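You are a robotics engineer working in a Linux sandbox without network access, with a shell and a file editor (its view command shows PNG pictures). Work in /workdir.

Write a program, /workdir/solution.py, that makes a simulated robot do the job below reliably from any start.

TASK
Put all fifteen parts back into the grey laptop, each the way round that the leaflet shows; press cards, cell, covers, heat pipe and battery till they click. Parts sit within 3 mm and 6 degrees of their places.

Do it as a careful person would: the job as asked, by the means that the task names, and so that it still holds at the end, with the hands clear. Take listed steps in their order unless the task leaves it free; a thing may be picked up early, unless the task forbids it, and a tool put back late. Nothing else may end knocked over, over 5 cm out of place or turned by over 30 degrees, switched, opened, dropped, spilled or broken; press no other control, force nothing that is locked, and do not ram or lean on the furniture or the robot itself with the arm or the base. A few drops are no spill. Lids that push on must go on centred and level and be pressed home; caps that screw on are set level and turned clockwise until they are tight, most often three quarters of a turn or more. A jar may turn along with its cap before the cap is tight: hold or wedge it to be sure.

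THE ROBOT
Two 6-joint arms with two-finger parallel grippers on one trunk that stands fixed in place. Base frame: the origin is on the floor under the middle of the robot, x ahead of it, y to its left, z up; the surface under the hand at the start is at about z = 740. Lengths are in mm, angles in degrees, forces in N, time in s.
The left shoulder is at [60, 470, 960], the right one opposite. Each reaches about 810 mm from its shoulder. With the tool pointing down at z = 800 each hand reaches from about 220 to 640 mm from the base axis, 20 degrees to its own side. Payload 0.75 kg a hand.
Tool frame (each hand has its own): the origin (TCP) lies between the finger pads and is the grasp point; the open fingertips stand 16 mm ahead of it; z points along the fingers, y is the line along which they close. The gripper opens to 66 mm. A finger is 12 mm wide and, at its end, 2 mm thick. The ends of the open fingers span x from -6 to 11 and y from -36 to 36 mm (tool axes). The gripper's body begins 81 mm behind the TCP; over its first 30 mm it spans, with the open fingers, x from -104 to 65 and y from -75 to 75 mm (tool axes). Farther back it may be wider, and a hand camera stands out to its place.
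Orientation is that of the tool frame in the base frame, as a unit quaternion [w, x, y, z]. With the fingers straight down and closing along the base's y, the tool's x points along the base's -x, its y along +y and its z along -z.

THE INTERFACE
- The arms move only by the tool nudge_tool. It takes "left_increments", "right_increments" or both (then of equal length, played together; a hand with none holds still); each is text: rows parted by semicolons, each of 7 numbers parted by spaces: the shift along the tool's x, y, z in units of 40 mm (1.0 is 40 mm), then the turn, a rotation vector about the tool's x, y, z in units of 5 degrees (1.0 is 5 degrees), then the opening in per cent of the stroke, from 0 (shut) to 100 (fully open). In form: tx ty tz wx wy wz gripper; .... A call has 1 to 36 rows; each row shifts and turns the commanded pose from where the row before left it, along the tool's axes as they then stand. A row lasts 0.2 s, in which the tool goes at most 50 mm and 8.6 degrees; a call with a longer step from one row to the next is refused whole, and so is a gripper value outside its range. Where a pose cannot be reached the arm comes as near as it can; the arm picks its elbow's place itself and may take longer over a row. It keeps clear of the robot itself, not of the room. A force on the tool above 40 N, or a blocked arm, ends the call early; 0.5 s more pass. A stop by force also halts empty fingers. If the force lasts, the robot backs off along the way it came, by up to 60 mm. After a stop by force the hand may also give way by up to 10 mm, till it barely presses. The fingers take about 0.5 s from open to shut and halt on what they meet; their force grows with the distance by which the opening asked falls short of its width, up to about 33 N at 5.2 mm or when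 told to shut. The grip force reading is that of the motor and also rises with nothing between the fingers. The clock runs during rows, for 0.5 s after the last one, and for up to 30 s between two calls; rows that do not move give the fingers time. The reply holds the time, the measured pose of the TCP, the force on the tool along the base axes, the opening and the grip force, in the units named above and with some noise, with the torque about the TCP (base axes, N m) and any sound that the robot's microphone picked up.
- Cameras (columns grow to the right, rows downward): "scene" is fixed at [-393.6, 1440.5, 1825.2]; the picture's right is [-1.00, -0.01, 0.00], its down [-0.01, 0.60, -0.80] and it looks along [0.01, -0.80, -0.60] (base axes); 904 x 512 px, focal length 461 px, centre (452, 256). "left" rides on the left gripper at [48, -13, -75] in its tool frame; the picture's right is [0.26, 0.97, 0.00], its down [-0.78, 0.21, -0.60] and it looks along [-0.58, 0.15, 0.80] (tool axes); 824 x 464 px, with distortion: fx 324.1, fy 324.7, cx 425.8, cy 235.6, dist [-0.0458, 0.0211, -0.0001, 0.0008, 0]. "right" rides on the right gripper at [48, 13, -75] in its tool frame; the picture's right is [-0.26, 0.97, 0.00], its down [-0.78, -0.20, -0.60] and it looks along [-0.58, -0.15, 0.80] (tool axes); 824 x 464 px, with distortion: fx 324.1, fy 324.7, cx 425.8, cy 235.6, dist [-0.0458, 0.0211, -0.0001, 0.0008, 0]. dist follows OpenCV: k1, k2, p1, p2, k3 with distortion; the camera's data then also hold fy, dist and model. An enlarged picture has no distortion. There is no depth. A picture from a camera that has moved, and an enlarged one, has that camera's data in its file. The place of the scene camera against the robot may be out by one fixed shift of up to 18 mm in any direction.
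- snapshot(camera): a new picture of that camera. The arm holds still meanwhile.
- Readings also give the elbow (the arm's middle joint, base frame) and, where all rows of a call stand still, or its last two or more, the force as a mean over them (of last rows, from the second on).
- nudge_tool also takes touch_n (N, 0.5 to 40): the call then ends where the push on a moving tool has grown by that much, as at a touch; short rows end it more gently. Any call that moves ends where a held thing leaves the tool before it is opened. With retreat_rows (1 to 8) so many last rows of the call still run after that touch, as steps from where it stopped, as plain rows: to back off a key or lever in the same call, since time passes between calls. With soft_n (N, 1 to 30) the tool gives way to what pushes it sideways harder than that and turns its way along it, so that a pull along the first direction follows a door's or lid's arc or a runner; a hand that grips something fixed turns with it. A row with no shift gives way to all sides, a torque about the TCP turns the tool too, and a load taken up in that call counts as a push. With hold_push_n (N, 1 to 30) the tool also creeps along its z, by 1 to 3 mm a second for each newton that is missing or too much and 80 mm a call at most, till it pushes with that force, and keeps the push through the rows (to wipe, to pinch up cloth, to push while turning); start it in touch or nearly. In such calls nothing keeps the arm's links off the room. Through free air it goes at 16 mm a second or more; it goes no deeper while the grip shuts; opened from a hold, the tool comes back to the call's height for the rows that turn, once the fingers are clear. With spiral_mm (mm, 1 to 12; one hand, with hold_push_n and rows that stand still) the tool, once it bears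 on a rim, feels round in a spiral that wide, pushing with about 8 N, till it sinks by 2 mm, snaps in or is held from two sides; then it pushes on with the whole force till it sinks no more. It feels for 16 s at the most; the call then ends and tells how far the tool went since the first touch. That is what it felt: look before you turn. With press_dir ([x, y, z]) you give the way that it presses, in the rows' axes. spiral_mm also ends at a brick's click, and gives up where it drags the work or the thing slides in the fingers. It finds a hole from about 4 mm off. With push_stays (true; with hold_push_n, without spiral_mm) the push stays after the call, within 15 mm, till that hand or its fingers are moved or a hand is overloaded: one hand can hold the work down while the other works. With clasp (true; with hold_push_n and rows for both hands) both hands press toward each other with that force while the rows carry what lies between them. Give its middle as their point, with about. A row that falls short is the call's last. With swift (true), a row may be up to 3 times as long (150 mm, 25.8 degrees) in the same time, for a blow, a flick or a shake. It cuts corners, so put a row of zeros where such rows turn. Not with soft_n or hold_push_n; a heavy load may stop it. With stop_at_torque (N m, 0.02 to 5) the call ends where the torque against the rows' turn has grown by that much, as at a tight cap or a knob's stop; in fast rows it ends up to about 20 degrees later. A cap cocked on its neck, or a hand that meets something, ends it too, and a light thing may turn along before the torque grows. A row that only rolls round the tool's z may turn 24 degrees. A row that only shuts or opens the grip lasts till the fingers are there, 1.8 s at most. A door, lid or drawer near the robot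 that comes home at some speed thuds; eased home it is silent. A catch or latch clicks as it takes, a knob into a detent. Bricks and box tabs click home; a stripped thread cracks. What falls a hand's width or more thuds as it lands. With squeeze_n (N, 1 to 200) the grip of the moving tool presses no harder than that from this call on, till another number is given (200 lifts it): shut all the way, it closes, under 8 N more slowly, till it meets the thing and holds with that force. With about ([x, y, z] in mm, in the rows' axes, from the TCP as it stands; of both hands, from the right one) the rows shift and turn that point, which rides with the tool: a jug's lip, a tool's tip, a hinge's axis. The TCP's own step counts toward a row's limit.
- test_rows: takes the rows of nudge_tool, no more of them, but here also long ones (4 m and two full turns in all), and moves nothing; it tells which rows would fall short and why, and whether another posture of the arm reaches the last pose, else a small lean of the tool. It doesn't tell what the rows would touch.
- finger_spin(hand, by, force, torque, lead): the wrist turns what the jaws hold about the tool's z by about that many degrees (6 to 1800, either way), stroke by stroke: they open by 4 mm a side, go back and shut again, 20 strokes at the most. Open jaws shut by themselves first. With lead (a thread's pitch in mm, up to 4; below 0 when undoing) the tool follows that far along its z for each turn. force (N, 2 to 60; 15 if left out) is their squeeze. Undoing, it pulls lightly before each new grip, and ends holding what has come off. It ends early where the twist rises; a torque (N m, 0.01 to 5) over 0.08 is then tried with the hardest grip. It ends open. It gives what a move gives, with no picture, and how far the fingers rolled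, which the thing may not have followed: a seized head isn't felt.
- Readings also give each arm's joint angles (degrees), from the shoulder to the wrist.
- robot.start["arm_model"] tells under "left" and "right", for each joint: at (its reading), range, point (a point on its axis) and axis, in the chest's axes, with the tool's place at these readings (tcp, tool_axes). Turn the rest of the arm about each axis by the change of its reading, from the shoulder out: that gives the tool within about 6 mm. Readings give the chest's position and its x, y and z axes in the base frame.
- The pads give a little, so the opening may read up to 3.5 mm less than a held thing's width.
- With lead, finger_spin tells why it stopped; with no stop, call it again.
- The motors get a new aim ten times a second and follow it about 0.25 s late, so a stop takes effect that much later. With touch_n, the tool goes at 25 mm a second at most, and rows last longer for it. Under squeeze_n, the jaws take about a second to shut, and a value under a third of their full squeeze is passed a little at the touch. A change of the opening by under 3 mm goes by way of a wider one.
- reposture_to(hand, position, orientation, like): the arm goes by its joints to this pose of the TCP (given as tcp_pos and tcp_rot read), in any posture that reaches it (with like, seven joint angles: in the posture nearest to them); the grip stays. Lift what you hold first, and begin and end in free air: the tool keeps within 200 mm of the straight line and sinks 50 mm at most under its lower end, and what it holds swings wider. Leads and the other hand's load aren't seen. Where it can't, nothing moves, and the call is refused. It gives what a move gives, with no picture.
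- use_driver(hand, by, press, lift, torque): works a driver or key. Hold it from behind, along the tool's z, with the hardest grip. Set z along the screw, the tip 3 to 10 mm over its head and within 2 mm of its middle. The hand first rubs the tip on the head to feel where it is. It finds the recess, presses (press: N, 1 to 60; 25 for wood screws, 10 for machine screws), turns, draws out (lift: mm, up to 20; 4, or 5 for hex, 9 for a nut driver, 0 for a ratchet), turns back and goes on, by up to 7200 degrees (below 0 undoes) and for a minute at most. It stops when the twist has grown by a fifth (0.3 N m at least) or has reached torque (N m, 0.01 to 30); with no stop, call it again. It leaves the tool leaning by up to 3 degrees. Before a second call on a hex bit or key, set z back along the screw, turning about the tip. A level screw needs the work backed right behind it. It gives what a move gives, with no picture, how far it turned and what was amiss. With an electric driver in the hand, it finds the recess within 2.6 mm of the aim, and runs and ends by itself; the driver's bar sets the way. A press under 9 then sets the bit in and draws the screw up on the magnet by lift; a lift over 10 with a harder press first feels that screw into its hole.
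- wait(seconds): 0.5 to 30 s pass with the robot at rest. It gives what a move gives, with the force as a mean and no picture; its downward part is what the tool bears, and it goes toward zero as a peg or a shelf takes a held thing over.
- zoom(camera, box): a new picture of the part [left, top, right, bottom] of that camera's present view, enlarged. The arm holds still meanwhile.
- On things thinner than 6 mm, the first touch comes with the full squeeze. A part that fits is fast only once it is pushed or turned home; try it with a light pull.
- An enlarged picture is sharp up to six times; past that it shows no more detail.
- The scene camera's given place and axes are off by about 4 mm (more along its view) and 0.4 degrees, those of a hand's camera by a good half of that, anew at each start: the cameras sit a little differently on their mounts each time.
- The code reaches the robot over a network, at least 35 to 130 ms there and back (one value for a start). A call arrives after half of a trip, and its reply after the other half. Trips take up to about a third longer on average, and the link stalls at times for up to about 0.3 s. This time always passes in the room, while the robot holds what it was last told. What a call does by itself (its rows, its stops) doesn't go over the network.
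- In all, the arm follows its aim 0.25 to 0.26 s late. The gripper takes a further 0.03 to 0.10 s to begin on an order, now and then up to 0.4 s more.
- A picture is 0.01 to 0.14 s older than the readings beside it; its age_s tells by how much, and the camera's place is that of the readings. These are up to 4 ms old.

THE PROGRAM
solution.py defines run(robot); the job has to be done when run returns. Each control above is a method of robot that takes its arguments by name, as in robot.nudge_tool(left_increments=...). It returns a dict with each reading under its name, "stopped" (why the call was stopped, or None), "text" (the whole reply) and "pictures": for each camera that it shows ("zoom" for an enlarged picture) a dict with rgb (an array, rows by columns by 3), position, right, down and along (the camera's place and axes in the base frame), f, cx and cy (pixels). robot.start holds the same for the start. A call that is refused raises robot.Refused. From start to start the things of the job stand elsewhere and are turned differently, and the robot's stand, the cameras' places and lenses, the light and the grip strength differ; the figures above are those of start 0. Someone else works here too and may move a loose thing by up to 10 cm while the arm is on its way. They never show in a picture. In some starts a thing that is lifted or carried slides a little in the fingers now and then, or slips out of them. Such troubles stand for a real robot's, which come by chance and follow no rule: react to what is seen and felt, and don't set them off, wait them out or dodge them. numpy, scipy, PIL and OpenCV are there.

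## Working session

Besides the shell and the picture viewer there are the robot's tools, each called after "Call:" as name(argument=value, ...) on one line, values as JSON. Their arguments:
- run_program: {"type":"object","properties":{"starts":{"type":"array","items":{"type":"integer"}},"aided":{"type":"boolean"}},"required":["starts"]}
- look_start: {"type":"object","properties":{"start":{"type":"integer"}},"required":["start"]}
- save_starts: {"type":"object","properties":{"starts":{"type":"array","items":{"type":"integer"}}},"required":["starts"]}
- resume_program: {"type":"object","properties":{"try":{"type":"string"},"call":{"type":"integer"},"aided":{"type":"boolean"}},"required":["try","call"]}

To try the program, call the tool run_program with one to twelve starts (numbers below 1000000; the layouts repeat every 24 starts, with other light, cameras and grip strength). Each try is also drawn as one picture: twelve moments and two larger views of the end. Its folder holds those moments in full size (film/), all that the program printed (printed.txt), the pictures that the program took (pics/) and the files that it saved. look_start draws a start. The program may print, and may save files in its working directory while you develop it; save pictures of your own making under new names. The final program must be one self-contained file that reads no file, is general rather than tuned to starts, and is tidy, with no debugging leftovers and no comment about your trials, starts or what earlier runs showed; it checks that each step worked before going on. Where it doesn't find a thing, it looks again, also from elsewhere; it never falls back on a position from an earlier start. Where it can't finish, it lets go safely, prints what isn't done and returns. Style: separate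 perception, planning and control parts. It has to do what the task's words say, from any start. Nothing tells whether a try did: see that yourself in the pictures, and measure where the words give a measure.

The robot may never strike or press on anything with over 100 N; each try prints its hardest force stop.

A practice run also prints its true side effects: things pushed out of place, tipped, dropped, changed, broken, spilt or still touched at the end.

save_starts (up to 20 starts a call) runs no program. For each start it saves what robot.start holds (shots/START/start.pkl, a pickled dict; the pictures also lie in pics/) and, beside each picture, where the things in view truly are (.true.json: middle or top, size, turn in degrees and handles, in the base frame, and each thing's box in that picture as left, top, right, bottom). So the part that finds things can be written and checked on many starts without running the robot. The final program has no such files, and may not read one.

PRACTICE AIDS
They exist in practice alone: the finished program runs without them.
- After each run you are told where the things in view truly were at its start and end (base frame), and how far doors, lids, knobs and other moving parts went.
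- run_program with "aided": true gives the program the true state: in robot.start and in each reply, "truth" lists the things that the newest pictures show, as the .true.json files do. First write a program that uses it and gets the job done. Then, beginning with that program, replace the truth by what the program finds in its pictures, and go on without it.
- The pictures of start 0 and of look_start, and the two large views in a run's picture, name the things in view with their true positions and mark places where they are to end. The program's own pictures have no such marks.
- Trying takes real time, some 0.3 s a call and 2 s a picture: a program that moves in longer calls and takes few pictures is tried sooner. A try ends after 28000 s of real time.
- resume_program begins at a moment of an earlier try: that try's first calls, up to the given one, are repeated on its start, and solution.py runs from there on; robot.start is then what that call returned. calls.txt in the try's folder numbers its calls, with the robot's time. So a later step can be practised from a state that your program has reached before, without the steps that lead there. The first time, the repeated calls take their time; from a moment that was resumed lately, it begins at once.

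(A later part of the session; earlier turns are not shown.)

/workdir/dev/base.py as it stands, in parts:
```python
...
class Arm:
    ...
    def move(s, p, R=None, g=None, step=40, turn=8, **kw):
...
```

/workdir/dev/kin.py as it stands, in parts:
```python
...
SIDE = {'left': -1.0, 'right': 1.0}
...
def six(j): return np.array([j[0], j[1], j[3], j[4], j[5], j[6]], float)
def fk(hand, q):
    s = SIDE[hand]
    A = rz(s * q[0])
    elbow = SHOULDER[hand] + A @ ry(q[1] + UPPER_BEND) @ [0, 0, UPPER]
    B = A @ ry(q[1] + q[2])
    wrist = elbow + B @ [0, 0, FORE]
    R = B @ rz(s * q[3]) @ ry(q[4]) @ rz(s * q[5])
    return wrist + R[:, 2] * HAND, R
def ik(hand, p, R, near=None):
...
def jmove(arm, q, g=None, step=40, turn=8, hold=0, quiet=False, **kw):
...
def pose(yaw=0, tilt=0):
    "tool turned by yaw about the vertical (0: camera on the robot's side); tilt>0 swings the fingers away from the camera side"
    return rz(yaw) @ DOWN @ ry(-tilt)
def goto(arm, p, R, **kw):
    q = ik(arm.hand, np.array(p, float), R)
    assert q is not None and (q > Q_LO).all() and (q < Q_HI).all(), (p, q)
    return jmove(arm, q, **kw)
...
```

```bash
cd /workdir; grep -v -e ^right -e ^chest -e elbow -e "joints allow" runs/007_start0/printed.txt | cut -c1-330; cat > /tmp/t.py <<'EOF'
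exec(open('dev/base.py').read()); exec(open('dev/kin.py').read())
L = pickle.load(open('runs/007_start0/log.pkl', 'rb'))
for k in range(12):
    S = L[k*18:k*18+18]; j = S[0][0]; q0 = S[0][1][j] - 0.4
    print(j, 'cmd ', ' '.join('%5.2f' % (s[1][j] - q0) for s in S))
    print(j, 'meas', ' '.join('%5.2f' % (six(s[2]['left_joint angles'])[j] - q0) for s in S))
    if j < 3: print(j, 'ik  ', ' '.join('%5.2f' % (ik('left', np.array(s[2]['left_tcp_pos']), fk('left', six(s[2]['left_joint angles']))[1])[j] - q0) for s in S))
    print('   all', six(S[0][2]['left_joint angles']) - S[0][1], six(S[-1][2]['left_joint angles']) - S[-1][1])
EOF
python3 /tmp/t.py
```

```text
left q [29.43 27.72 94.03 -0.   58.25 29.43] qm-q [-0.13 -0.92  0.37 -0.4   0.65  0.37] p [448.  253.4 845.4] F [-12.1, 8.6, 3.1] [0.08, 0.37, 0.04] None t 5.1
left q [ 37.55  49.13  56.52  15.81  64.03 -58.12] qm-q [-0.05  0.17 -0.22 -0.91  0.17  0.52] p [501.8  72.5 839.1] F [-20.1, 15.7, 0.2] [0.08, -0.11, 0.02] None t 120.5
left q [33.69 25.33 98.2  -0.   56.47 33.69] qm-q [-0.09  1.97 -1.   -0.1   0.63 -0.49] p [420.1 230.9 829.9] F [15.8, -10.9, -4.4] [0.12, 0.36, 0.08] None t 235.4
left q [33.69 29.79 99.69 -0.   50.52 33.69] qm-q [-0.09 -0.39 -1.09 -0.2   0.68 -0.19] p [425.6 228.  807.6] F [3.4, -3.6, 6.4] [0.09, 0.35, 0.01] None t 237.1
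left cmd [420. 230. 740.] meas-cmd [ 5.  -1.  15.8] [-0.11 -0.46  0.  ] F [6.9, -4.9, 0.0] J [33.5, 35.9, 0.0, 99.3, -0.3, 44.4, 33.6] stopped in row 13 (left hand): the force on the tool changed by as much as was asked; the commanded pose now lies on the row's line, as far along as the tool got t 240.5
time_s: 240.5
left_tcp_pos: [425.0, 229.0, 755.8]
left_tcp_rot: [0.004, 0.0, 1.0, -0.001]
left_ft_force: [6.9, -4.9, 0.0]
left_ft_torque: [-0.09, -0.06, 0.03]
left_finger_gap: 0.0
left_grip_force: 25.2
left_joint angles: [33.5, 35.9, 0.0, 99.3, -0.3, 44.4, 33.6]
stopped in row 13 (left hand): the force on the tool changed by as much as was asked; the commanded pose now lies on the row's line, as far along as the tool got
time_s: 241.6
left_tcp_pos: [423.0, 230.4, 755.8]
left_tcp_rot: [0.001, 0.0, 1.0, 0.003]
left_ft_force: [0.7, 1.5, -0.5]
left_mean force: [1.72, -0.93, -1.13]
left_ft_torque: [-0.26, -0.28, 0.07]
left_finger_gap: 0.0
left_grip_force: 25.4
left_joint angles: [33.6, 35.9, 0.0, 99.3, -0.5, 45.0, 33.8]
time_s: 242.8
left_tcp_pos: [419.6, 232.9, 764.0]
left_tcp_rot: [-0.009, 0.0, 1.0, 0.01]
left_ft_force: [10.3, -6.2, -9.3]
left_ft_torque: [-0.28, -0.26, 0.05]
left_finger_gap: 0.0
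left_grip_force: 25.8
left_joint angles: [33.6, 34.8, 0.0, 99.3, -0.5, 47.4, 33.8]
time_s: 247.6
left_tcp_pos: [422.5, 152.7, 779.2]
left_tcp_rot: [0.003, 0.0, 1.0, 0.004]
left_ft_force: [-13.3, 14.3, 2.8]
left_ft_torque: [-0.27, -0.21, -0.01]
left_finger_gap: 0.0
left_grip_force: 25.9
left_joint angles: [41.4, 39.7, 0.0, 85.8, -0.6, 54.5, 41.6]
time_s: 249.3
left_tcp_pos: [418.7, 171.6, 916.8]
left_tcp_rot: [-0.012, 0.0, 1.0, 0.016]
left_ft_force: [-1.3, 0.3, -7.7]
left_ft_torque: [-0.24, -0.18, 0.0]
left_finger_gap: 0.0
left_grip_force: 25.9
left_joint angles: [39.9, 26.5, 0.0, 80.1, -0.5, 75.7, 40.0]
[{'name': 'grey laptop', 'centre': [448.0, 30.0, 750.0], 'size': [340.0, 241.0, 20.0], 'yaw': -90.0, 'tilt': 0, 'foot_top_z': [740.0, 760.0]}]
0 cmd   0.40  0.80  1.20  1.60  2.00  2.40  2.00  1.60  1.20  0.80  0.40  0.00 -0.40 -0.80 -1.20 -0.80 -0.40  0.00
0 meas  0.27  0.67  1.07  1.27  1.67  2.17  2.17  1.87  1.17  0.97  0.57 -0.03 -0.33 -0.63 -1.13 -1.13 -0.73 -0.13
0 ik    0.30  0.68  1.05  1.27  1.64  2.22  2.23  1.85  1.21  1.02  0.52  0.01 -0.36 -0.67 -1.10 -1.11 -0.78 -0.17
   all [-0.13 -0.62  0.17 -0.4   0.65  0.37] [-0.13 -0.12 -0.33 -0.4   0.25  0.37]
1 cmd   0.40  0.80  1.20  1.60  2.00  2.40  2.00  1.60  1.20  0.80  0.40  0.00 -0.40 -0.80 -1.20 -0.80 -0.40  0.00
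1 meas -0.02  0.28  0.68  1.08  1.48  1.98  1.98  1.98  1.98  1.98  1.88  1.88  1.58  1.38  0.98  0.98  0.98  0.98
1 ik   -0.05  0.20  0.60  1.02  1.38  1.85  1.94  1.92  1.93  1.88  1.82  1.85  1.52  1.31  0.94  0.87  0.85  0.84
   all [-0.13 -0.42 -0.23 -0.3   0.05 -0.03] [-0.03  0.98 -0.43 -0.2   0.05  0.07]
2 cmd   0.40  0.80  1.20  1.60  2.00  2.40  2.00  1.60  1.20  0.80  0.40  0.00 -0.40 -0.80 -1.20 -0.80 -0.40  0.00
2 meas -0.23  0.17  0.67  0.87  1.47  1.77  1.77  1.67  1.17  0.77  0.27 -0.03 -0.43 -1.03 -1.13 -1.13 -1.13 -0.93
2 ik   -0.05  0.25  0.75  1.12  1.55  1.94  2.00  1.61  1.26  0.79  0.49  0.04 -0.34 -0.92 -1.10 -1.10 -1.03 -0.78
   all [-0.03  0.88 -0.63 -0.2   0.05  0.07] [-0.03  0.78 -0.93 -0.3   0.35 -0.13]
3 cmd   0.40  0.80  1.20  1.60  2.00  2.40  2.00  1.60  1.20  0.80  0.40  0.00 -0.40 -0.80 -1.20 -0.80 -0.40  0.00
3 meas  0.10  0.40  0.70  1.10  1.50  2.00  2.00  1.60  1.10  0.70  0.50 -0.30 -0.30 -1.10 -1.10 -1.10 -0.80 -0.50
   all [-0.03  0.78 -0.83 -0.3   0.25  0.07] [-0.03  0.68 -0.43 -0.5   0.15  0.17]
4 cmd   0.40  0.80  1.20  1.60  2.00  2.40  2.00  1.60  1.20  0.80  0.40  0.00 -0.40 -0.80 -1.20 -0.80 -0.40  0.00
4 meas  0.25  0.75  1.25  1.25  1.65  2.45  2.25  2.15  1.45  1.35  0.75  0.55 -0.15 -0.15 -0.65 -0.65 -0.65 -0.15
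   all [-0.03  0.68 -0.43 -0.5  -0.15  0.17] [-0.03  0.58 -0.43 -0.1  -0.15  0.27]
5 cmd   0.40  0.80  1.20  1.60  2.00  2.40  2.00  1.60  1.20  0.80  0.40  0.00 -0.40 -0.80 -1.20 -0.80 -0.40  0.00
5 meas  0.27  0.67  1.07  1.47  1.87  2.27  2.47  2.07  1.87  1.27  0.67  0.67 -0.23 -0.23 -0.93 -0.93 -0.33  0.07
   all [-0.03  0.58 -0.43 -0.1  -0.05 -0.13] [-0.03  0.58 -0.43 -0.4   0.15  0.07]
0 cmd   0.40  0.80  1.20  1.60  2.00  2.40  2.00  1.60  1.20  0.80  0.40  0.00 -0.40 -0.80 -1.20 -0.80 -0.40  0.00
0 meas  0.25  0.65  1.05  1.55  1.85  2.15  1.95  1.55  1.25  0.85  0.45  0.05 -0.35 -0.75 -1.15 -1.05 -0.75 -0.35
0 ik    0.29  0.70  1.00  1.49  1.87  2.18  1.99  1.54  1.21  0.83  0.47  0.06 -0.35 -0.80 -1.17 -1.05 -0.71 -0.32
   all [-0.15  0.47 -0.82 -0.71  0.47  0.52] [-0.35  0.57 -0.82 -0.51  0.57  0.22]
1 cmd   0.40  0.80  1.20  1.60  2.00  2.40  2.00  1.60  1.20  0.80  0.40  0.00 -0.40 -0.80 -1.20 -0.80 -0.40  0.00
1 meas  0.67  0.67  1.07  1.87  2.07  2.57  2.67  2.67  2.57  2.67  2.57  2.57  2.37  2.17  1.87  1.77  1.67  1.67
1 ik    0.50  0.58  0.93  1.77  1.92  2.41  2.53  2.64  2.44  2.54  2.53  2.49  2.26  2.09  1.76  1.67  1.60  1.49
   all [-0.05  0.27 -0.82 -0.81  0.57  0.52] [-0.05  1.67 -1.02 -0.61  0.47  0.12]
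2 cmd   0.40  0.80  1.20  1.60  2.00  2.40  2.00  1.60  1.20  0.80  0.40  0.00 -0.40 -0.80 -1.20 -0.80 -0.40  0.00
2 meas -0.62 -0.62 -0.42  0.58  1.18  1.28  1.18  1.18  0.78  0.28 -0.72 -0.72 -1.52 -1.82 -2.02 -2.02 -1.82 -1.42
2 ik   -0.56 -0.40 -0.15  0.90  1.39  1.51  1.38  1.20  1.03  0.53 -0.76 -0.55 -1.52 -1.54 -1.92 -1.72 -1.59 -1.35
   all [-0.05  1.67 -1.02 -0.51  0.47  0.02] [-0.05  1.47 -1.42 -0.81  0.57  0.42]
3 cmd   0.40  0.80  1.20  1.60  2.00  2.40  2.00  1.60  1.20  0.80  0.40  0.00 -0.40 -0.80 -1.20 -0.80 -0.40  0.00
3 meas -0.51 -0.21  0.39  0.79  1.09  1.39  1.39  1.29  0.39  0.29  0.09 -0.71 -0.81 -1.21 -1.31 -1.31 -1.31 -1.01
   all [-0.05  1.47 -1.32 -0.91  0.57  0.42] [-0.05  1.37 -1.02 -1.01  0.67  0.32]
4 cmd   0.40  0.80  1.20  1.60  2.00  2.40  2.00  1.60  1.20  0.80  0.40  0.00 -0.40 -0.80 -1.20 -0.80 -0.40  0.00
4 meas  0.77  1.07  1.77  2.27  2.67  3.17  2.87  2.47  2.17  1.77  1.37  0.87  0.17  0.17 -0.23 -0.13 -0.03  0.37
   all [-0.05  1.37 -1.02 -0.61  0.37  0.32] [-0.05  1.27 -0.82 -0.71  0.37  0.12]
5 cmd   0.40  0.80  1.20  1.60  2.00  2.40  2.00  1.60  1.20  0.80  0.40  0.00 -0.40 -0.80 -1.20 -0.80 -0.40  0.00
5 meas  0.62  0.72  1.12  1.72  2.02  2.32  2.32  2.02  2.02  1.42  1.12  1.02 -0.08 -0.28 -0.48 -0.48  0.02 -0.08
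   all [-0.05  1.27 -1.12 -0.71  0.87  0.22] [-0.05  1.27 -1.02 -0.71  0.67 -0.08]
```

```bash
cd /workdir && cat > dev/e5.py <<'EOF'
LOG = []
def snap(robot, h, box=None, tag=''):
    r = robot.snapshot(camera=h) if box is None else robot.zoom(camera=h, box=box)
    pic = r['pictures'][h if box is None else 'zoom']
    LOG.append(dict(tag=tag, hand=h, pic=pic, r={k: v for k, v in r.items() if k != 'pictures'}))
    return pic
def look(arm, target, dist, yaw, tilt, ray=(-0.28, 0, 0.96), **kw):
    R = pose(yaw, tilt); cam = np.array([48, 13 * SIDE[arm.hand], -75.])
    p = np.array(target) - R @ (np.array(ray) * dist) - R @ cam
    return goto(arm, p, R, quiet=True, **kw)
def run(robot):
    st = {'r': robot.start}
    R = Arm(robot, 'right', st); L = Arm(robot, 'left', st)
    goto(R, [330, -350, 1000], pose(0, 0))
    def seq(A, items):
        for tag, tgt, d, yaw, tilt, box in items:
            try: look(A, tgt, d, yaw, tilt)
            except AssertionError as e: print('no', tag, e); continue
            p = snap(robot, A.hand, box, tag)
    B = [300, 10, 600, 200]; S = [340, 30, 560, 170]
    seq(L, [('touchpad', [382, 434, 754], 200, -15, -15, B), ('drive', [462, 435, 754], 180, -15, -15, B), ('spreader', [460, 322, 754], 180, -15, -15, B),
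            ('cellwifi', [528, 330, 754], 180, -15, -10, B), ('speaker', [310, 396, 754], 180, -15, -15, B), ('battery', [306, 293, 754], 280, -100, -15, B),
            ('cellwifi_o', [528, 330, 754], 200, -15, 45, B), ('spreader_o', [460, 322, 754], 200, -15, 45, B),
            ('leaf1', [680, 130, 880], 220, -15, 50, B), ('leaf2', [640, 130, 790], 220, -15, 35, B), ('leaf3', [720, 130, 960], 260, -15, 55, B),
            ('g_drive', [430, 135, 750], 170, -15, 40, B), ('g_batt', [378, 135, 750], 170, -90, 40, B), ('g_mem', [478, 70, 750], 170, -60, 40, B), ('g_fan', [515, 150, 750], 170, -90, 40, B),
            ('pipe_l', [266, 40, 754], 240, -15, -12, [230, 0, 660, 200]), ('pipe_o', [266, 0, 754], 220, -190, -45, B)])
    goto(L, [420, 400, 860], pose(0, 0))
    for g in (100, 82, 60, 45, 33, 15, 0):
        jmove(L, ik('left', L.p, L.R), g=g, hold=3, quiet=True); snap(robot, 'left', [280, 80, 600, 260], 'finger%d' % g)
    goto(L, [420, 230, 840], pose(0, 0), g=0)
    goto(L, [420, 230, 790], pose(0, 0), step=10)
    L.move([420, 230, 760], step=5)
    L.move([420, 180, 760], step=3)
    L.move([420, 165, 760], step=3)
    snap(robot, 'left', None, 'push')
    L.move([420, 150, 760], step=3)
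    snap(robot, 'left', None, 'push')
    L.move([420, 215, 765], step=10)
    r = robot.nudge_tool(left_increments='0 0 -1 0 0 0 0; 0 0 -1 0 0 0 0;0 0 -1 0 0 0 0;0 0 -1 0 0 0 0')
    r = robot.reposture_to(hand='left', position=[350, 400, 1000], orientation=[0, 0, 1, 0]); print(r['text'])
    for rows in ('-15 0 0 0 0 0 100', '0 15 0 0 0 0 100', '0 0 -15 0 0 0 100'): print(robot.test_rows(left_increments=rows)['text'])
    seq(R, [('mem', [375, -295, 754], 220, 15, -15, [250, 0, 620, 200]), ('port', [533, -260, 754], 200, 15, -10, B), ('shield', [268, -264, 754], 260, 15, -15, B),
            ('port_o', [533, -260, 754], 200, 15, 45, B), ('mem_o', [375, -295, 754], 200, 90, 45, B), ('shield_o', [268, -264, 754], 220, 90, 45, B), ('pipe_r', [266, -40, 754], 240, 15, -12, [230, 0, 660, 200]),
            ('pipe_o', [266, 0, 754], 220, 90, 45, B), ('leaf4', [640, -50, 790], 220, 15, 35, B), ('g_port', [440, -110, 750], 170, 15, 40, B), ('g_cpu', [527, 30, 750], 200, 50, 40, B)])
    r = robot.snapshot(camera='scene'); print([t for t in r['truth'] if 'grey' in t['name']])
    pickle.dump(LOG, open('log.pkl', 'wb'))
EOF
cat dev/base.py dev/kin.py dev/e5.py > solution.py
```

```text
(no output)
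```

Call:
run_program(starts=[0], aided=true)

```text
start 0: the program ran to its end; ended at 119 s after 85 calls; force stops 0; side effects: none; picture: runs/008_start0/film.png
truly, at the start (base frame, mm): laptop touchpad middle [382.0, 434.0, 754.0], turned -91.0 degrees; laptop speaker middle [297.0, 396.0, 750.0], turned 62.0 degrees; laptop speaker middle [657.0, -291.0, 745.0], turned -160.0 degrees; cooling fan middle [700.0, 305.0, 744.0], turned 60.0 degrees; cooling fan middle [536.0, -216.0, 749.0], turned -114.0 degrees; green memory module middle [373.0, -244.0, 754.0], turned -85.0 degrees; green memory module middle [378.0, -347.0, 754.0], turned -89.0 degrees; black drive card middle [462.0, 435.0, 754.0], turned -89.0 degrees; white wireless card middle [527.0, 296.0, 754.0], turned -91.0 degrees; clock cell middle [528.0, 361.0, 754.0], turned -91.0 degrees; red port board middle [533.0, -288.0, 756.0], turned -84.0 degrees; copper heat pipe middle [266.0, -1.0, 754.0], turned -86.0 degrees; blue heat spreader middle [460.0, 322.0, 754.0], turned -93.0 degrees; perforated shield middle [268.0, -264.0, 749.0], turned 80.0 degrees; slim battery middle [306.0, 293.0, 749.0], turned 164.0 degrees; wide parts board middle [416.0, 378.0, 746.0], turned -91.0 degrees
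truly, at the end (base frame, mm): laptop touchpad middle [382.0, 434.0, 754.0], turned -91.0 degrees; laptop speaker middle [297.0, 396.0, 750.0], turned 62.0 degrees; laptop speaker middle [657.0, -291.0, 745.0], turned -160.0 degrees; cooling fan middle [700.0, 305.0, 744.0], turned 60.0 degrees; cooling fan middle [536.0, -216.0, 749.0], turned -114.0 degrees; black drive card middle [462.0, 435.0, 754.0], turned -89.0 degrees; white wireless card middle [527.0, 296.0, 754.0], turned -91.0 degrees; clock cell middle [528.0, 361.0, 754.0], turned -91.0 degrees; copper heat pipe middle [266.0, -1.0, 754.0], turned -86.0 degrees; blue heat spreader middle [460.0, 322.0, 754.0], turned -93.0 degrees; perforated shield middle [268.0, -264.0, 749.0], turned 80.0 degrees; slim battery middle [306.0, 293.0, 749.0], turned 164.0 degrees; grey laptop middle [453.0, 1.0, 750.0], turned -91.0 degrees; leaflet middle [712.0, 5.0, 873.0], turned -90.0 degrees; pipe rest middle [272.0, -1.0, 747.0], turned -86.0 degrees; wide parts board middle [416.0, 378.0, 746.0], turned -91.0 degrees
.4, -2.6, -3.8] [0.14, 0.27, -0.1] None t 50.8
left q [33.69 25.33 98.2  -0.   56.47 33.69] qm-q [-0.19 -0.53  0.1  -0.3   0.23 -0.09] p [420.6 232.6 843.8] F [-13.5, 9.6, -0.2] [-0.17, -0.29, -0.01] None t 64.9
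left q [33.69 31.   99.91 -0.   49.09 33.69] qm-q [ 0.01 -0.6  -0.61 -0.3   0.51  0.21] p [423.9 228.5 797.4] F [3.3, -3.5, 6.2] [0.2, 0.3, 0.03] None t 66.7
left cmd [420. 230. 760.] meas-cmd [ 5.  -1.8  6.2] [-0.23 -0.8   0.11] F [3.5, -2.9, 5.1] J [33.6, 34.5, 0.0, 99.4, -0.3, 45.4, 33.9] None t 68.6
left cmd [420. 180. 760.] meas-cmd [ 3.7 17.1  2.7] [1.38 0.34 0.69] F [-18.5, 24.2, 11.1] J [37.3, 38.1, 0.0, 92.8, -1.2, 50.2, 38.7] None t 72.6
left cmd [420. 165. 760.] meas-cmd [ 8.1 19.7  3.4] [ 1.37 -0.23  1.03] F [-16.6, 25.9, 12.0] J [38.3, 39.5, 0.0, 90.0, -1.5, 51.4, 40.3] None t 74.2
left cmd [420. 150. 760.] meas-cmd [ 8.8 20.1  4.1] [ 1.49 -0.23  1.03] F [-17.2, 25.6, 11.4] J [39.6, 40.9, 0.0, 87.0, -1.5, 53.0, 41.6] None t 76.1
left cmd [420. 215. 765.] meas-cmd [-2.5 -0.4 -9.3] [0.69 0.8  0.  ] F [14.1, -13.5, -4.7] J [35.6, 36.9, 0.0, 97.2, -0.1, 47.0, 35.6] None t 78.3
time_s: 81.2
left_tcp_pos: [353.2, 397.6, 991.8]
left_tcp_rot: [-0.013, 0.0, 1.0, 0.003]
left_ft_force: [14.6, -3.4, 0.7]
left_ft_torque: [-0.05, -0.37, 0.02]
left_finger_gap: 0.0
left_grip_force: 25.9
left_joint angles: [13.8, -8.1, 0.0, 112.4, 0.0, 77.3, 13.7]
left_elbow: [77.8, 466.5, 1264.0]
right_tcp_pos: [328.4, -352.8, 1000.7]
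right_tcp_rot: [-0.002, -0.002, 1.0, 0.007]
right_ft_force: [1.1, 0.8, -0.6]
right_ft_torque: [-0.01, 0.01, -0.03]
right_finger_gap: 66.0
right_grip_force: 0.0
right_joint angles: [23.0, -11.3, 0.0, 113.9, 0.8, 77.3, 22.6]
right_elbow: [62.2, -467.6, 1266.7]
chest position: [-0.1, -0.0, 960.1]
chest axes: [[1.0, 0.0001, 0.0], [-0.0001, 1.0, 0.0], [0.0, 0.0, 1.0]]
left hand would fall short: row 1 (row 1: the arm is stretched; short by 336.0 mm and 0.0 degrees; no clear posture reaches the last pose from here)
left hand would fall short: row 1 (row 1: the arm is stretched; short by 55.0 mm and 0.0 degrees; no clear posture reaches the last pose from here; it does with the tool turned by [30.0, 0.0, 0.0] degrees about the base axes)
left hand would fall short: row 1 (row 1: joint 5 at its end (1 is at the shoulder); short by 361.0 mm and 0.0 degrees; no clear posture reaches the last pose from here)
[{'name': 'grey laptop', 'centre': [453.0, 1.0, 750.0], 'size': [340.0, 241.0, 20.0], 'yaw': -91.0, 'tilt': 0, 'foot_top_z': [740.0, 760.0]}]
```

```bash
cd /workdir; grep -v -e ^right_ -e ^chest -e elbow -e "joints allow" runs/008_start0/printed.txt | cut -c1-330; cat > dev/lm.py <<'EOF'
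import sys, pickle, cv2, numpy as np
# lm.py log out cols scale tag...
L = pickle.load(open(sys.argv[1], 'rb')); cols = int(sys.argv[3]); sc = float(sys.argv[4])
ims = []
for t in sys.argv[5:]:
    for k, l in enumerate(L):
        if l['tag'] == t or str(k) == t:
            im = np.ascontiguousarray(l['pic']['rgb'][..., ::-1])
            if t.startswith('leaf'): im = cv2.rotate(im, cv2.ROTATE_180)
            im = cv2.resize(im, None, fx=sc, fy=sc, interpolation=cv2.INTER_AREA); cv2.putText(im, f"{k} {l['tag']}", (3, 14), 0, 0.5, (0, 255, 255), 1); ims.append(im)
h = max(i.shape[0] for i in ims); w = max(i.shape[1] for i in ims)
M = np.zeros(((len(ims) + cols - 1) // cols * h, cols * w, 3), np.uint8)
for k, im in enumerate(ims): M[k // cols * h:k // cols * h + im.shape[0], k % cols * w:k % cols * w + im.shape[1]] = im
cv2.imwrite(sys.argv[2], M)
EOF
python3 dev/lm.py runs/008_start0/log.pkl /tmp/m.png 2 1 leaf1 leaf2 leaf3 leaf4; python3 dev/lm.py runs/008_start0/log.pkl /tmp/m2.png 3 0.7 touchpad drive spreader cellwifi speaker battery cellwifi_o spreader_o mem port shield port_o
```

```text
right q [ 23.96 -10.78 113.51   0.    77.27  23.96] qm-q [-0.56  0.68 -0.31  0.7   0.33 -1.06] p [ 330.6 -350.5  998.4] F [11.7, 5.3, 3.3] [-0.23, 0.33, 0.0] None t 2.6
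no cellwifi_o (array([445.99, 365.43, 831.07]), array([  15.24,   12.43,  140.73, -179.45,   18.16,  179.65]))
left q [ 11.    13.01 113.62  -0.    53.37  11.  ] qm-q [ 0.2   1.39 -0.52 -0.1   0.33 -0.5 ] p [419.2 399.5 853.3] F [16.4, -2.6, -3.8] [0.14, 0.27, -0.1] None t 50.8
left q [33.69 25.33 98.2  -0.   56.47 33.69] qm-q [-0.19 -0.53  0.1  -0.3   0.23 -0.09] p [420.6 232.6 843.8] F [-13.5, 9.6, -0.2] [-0.17, -0.29, -0.01] None t 64.9
left q [33.69 31.   99.91 -0.   49.09 33.69] qm-q [ 0.01 -0.6  -0.61 -0.3   0.51  0.21] p [423.9 228.5 797.4] F [3.3, -3.5, 6.2] [0.2, 0.3, 0.03] None t 66.7
left cmd [420. 230. 760.] meas-cmd [ 5.  -1.8  6.2] [-0.23 -0.8   0.11] F [3.5, -2.9, 5.1] J [33.6, 34.5, 0.0, 99.4, -0.3, 45.4, 33.9] None t 68.6
left cmd [420. 180. 760.] meas-cmd [ 3.7 17.1  2.7] [1.38 0.34 0.69] F [-18.5, 24.2, 11.1] J [37.3, 38.1, 0.0, 92.8, -1.2, 50.2, 38.7] None t 72.6
left cmd [420. 165. 760.] meas-cmd [ 8.1 19.7  3.4] [ 1.37 -0.23  1.03] F [-16.6, 25.9, 12.0] J [38.3, 39.5, 0.0, 90.0, -1.5, 51.4, 40.3] None t 74.2
left cmd [420. 150. 760.] meas-cmd [ 8.8 20.1  4.1] [ 1.49 -0.23  1.03] F [-17.2, 25.6, 11.4] J [39.6, 40.9, 0.0, 87.0, -1.5, 53.0, 41.6] None t 76.1
left cmd [420. 215. 765.] meas-cmd [-2.5 -0.4 -9.3] [0.69 0.8  0.  ] F [14.1, -13.5, -4.7] J [35.6, 36.9, 0.0, 97.2, -0.1, 47.0, 35.6] None t 78.3
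time_s: 81.2
left_tcp_pos: [353.2, 397.6, 991.8]
left_tcp_rot: [-0.013, 0.0, 1.0, 0.003]
left_ft_force: [14.6, -3.4, 0.7]
left_ft_torque: [-0.05, -0.37, 0.02]
left_finger_gap: 0.0
left_grip_force: 25.9
left_joint angles: [13.8, -8.1, 0.0, 112.4, 0.0, 77.3, 13.7]
left hand would fall short: row 1 (row 1: the arm is stretched; short by 336.0 mm and 0.0 degrees; no clear posture reaches the last pose from here)
left hand would fall short: row 1 (row 1: the arm is stretched; short by 55.0 mm and 0.0 degrees; no clear posture reaches the last pose from here; it does with the tool turned by [30.0, 0.0, 0.0] degrees about the base axes)
left hand would fall short: row 1 (row 1: joint 5 at its end (1 is at the shoulder); short by 361.0 mm and 0.0 degrees; no clear posture reaches the last pose from here)
[{'name': 'grey laptop', 'centre': [453.0, 1.0, 750.0], 'size': [340.0, 241.0, 20.0], 'yaw': -91.0, 'tilt': 0, 'foot_top_z': [740.0, 760.0]}]
```

View /tmp/m.png

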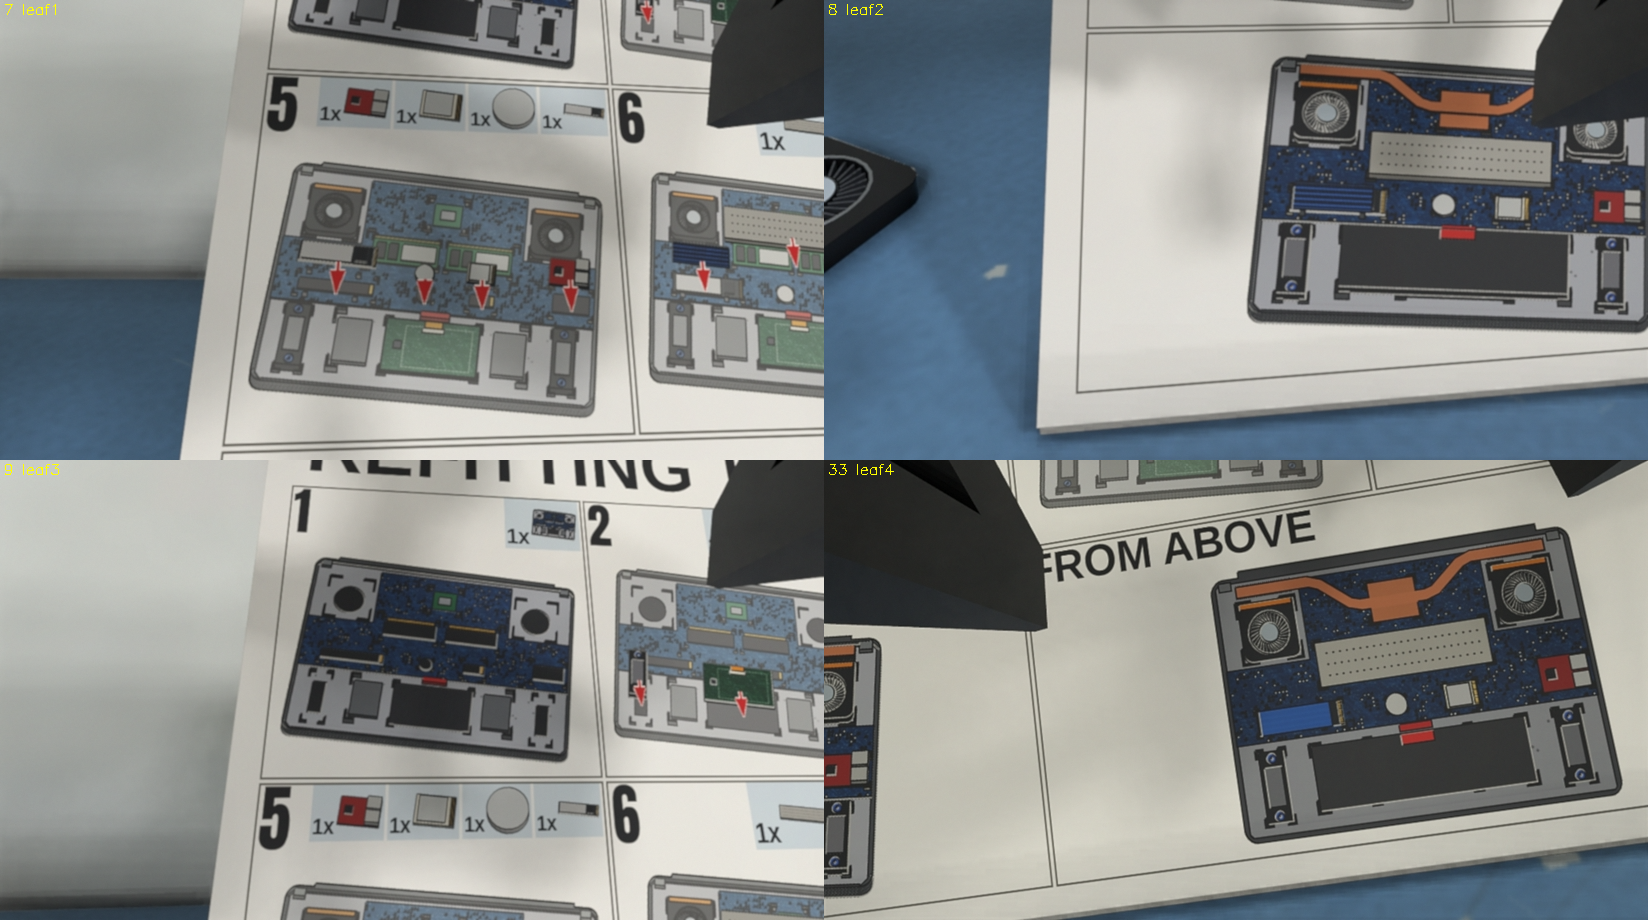

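View /tmp/m2.png

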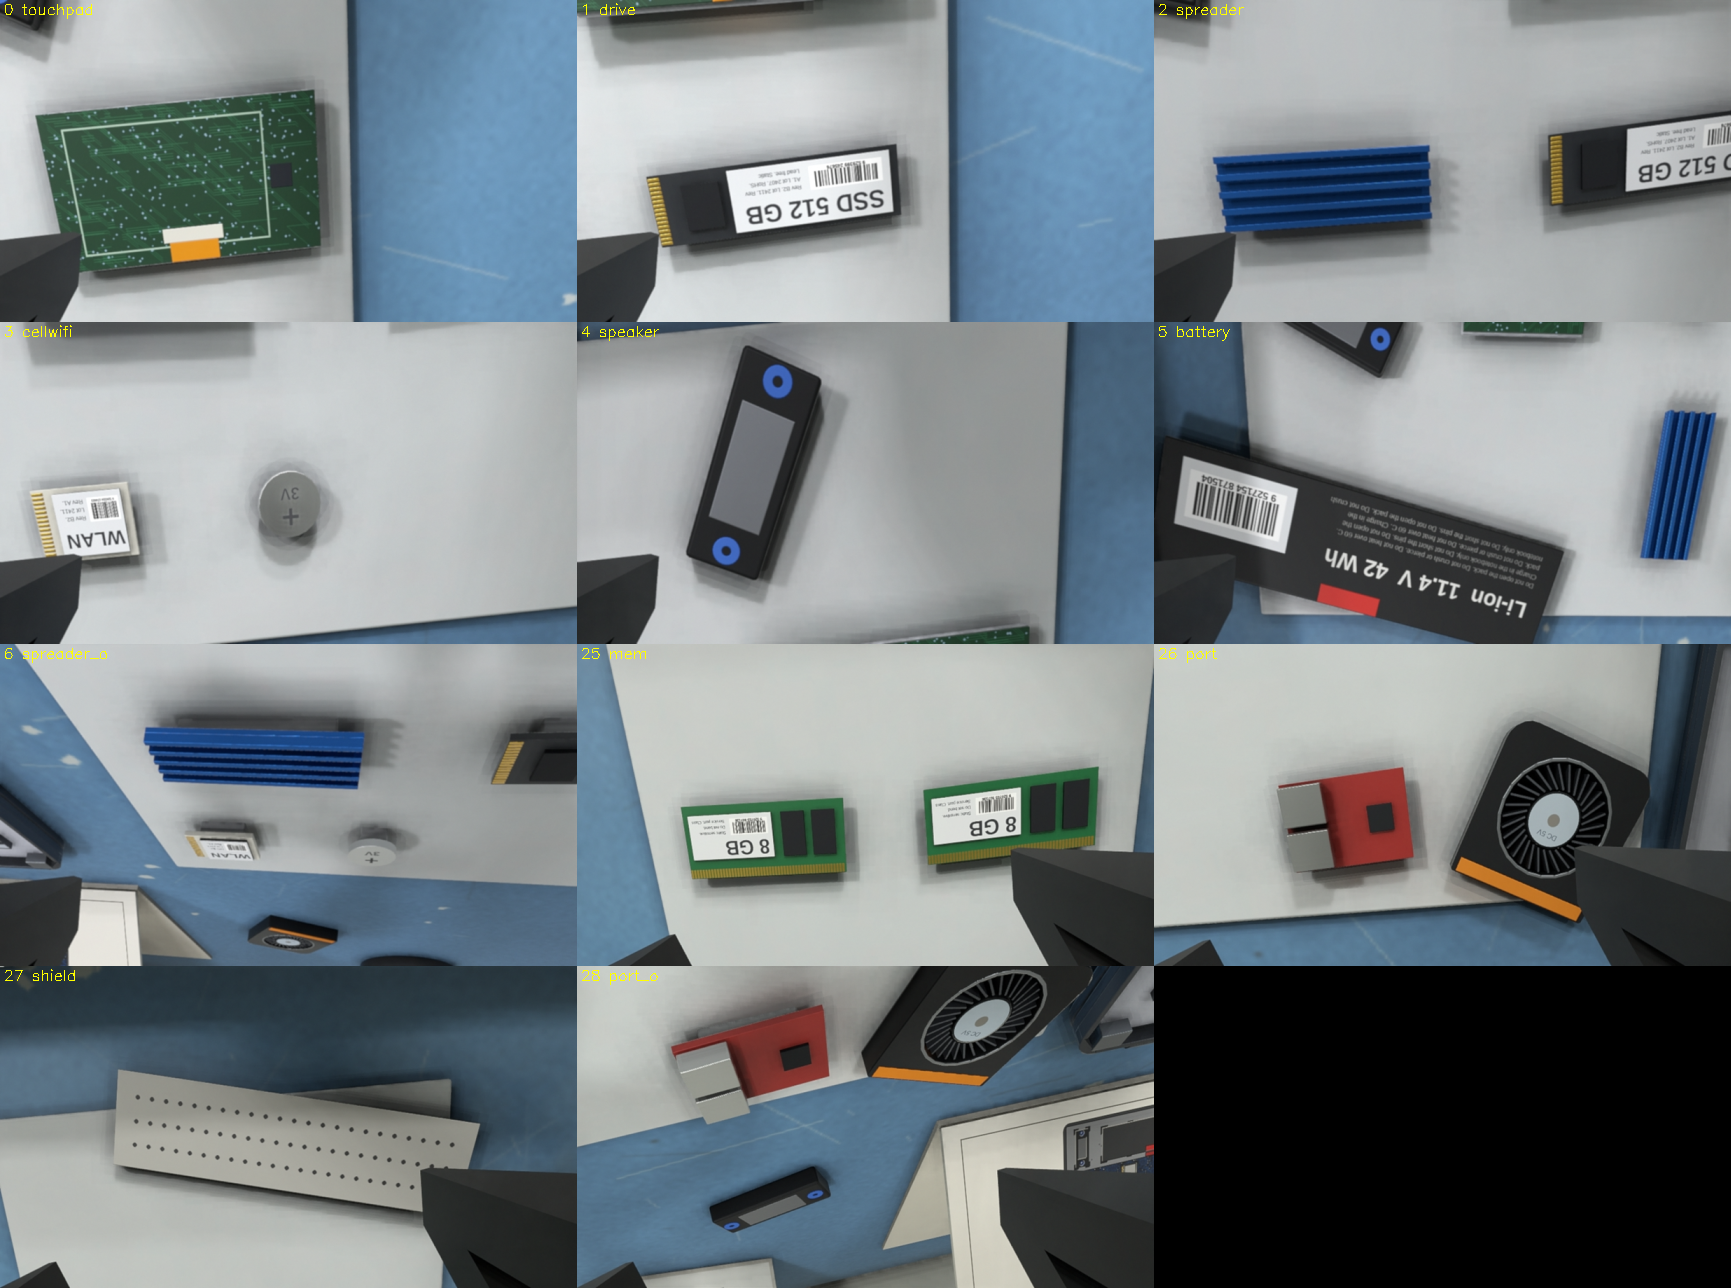

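```bash
cd /workdir; python3 dev/lm.py runs/008_start0/log.pkl /tmp/m.png 2 1 g_drive g_batt g_mem g_fan g_port g_cpu; python3 dev/lm.py runs/008_start0/log.pkl /tmp/m2.png 3 0.7 pipe_l pipe_r pipe_o shield_o mem_o finger100 finger45 finger0
```

```text
(no output)
```

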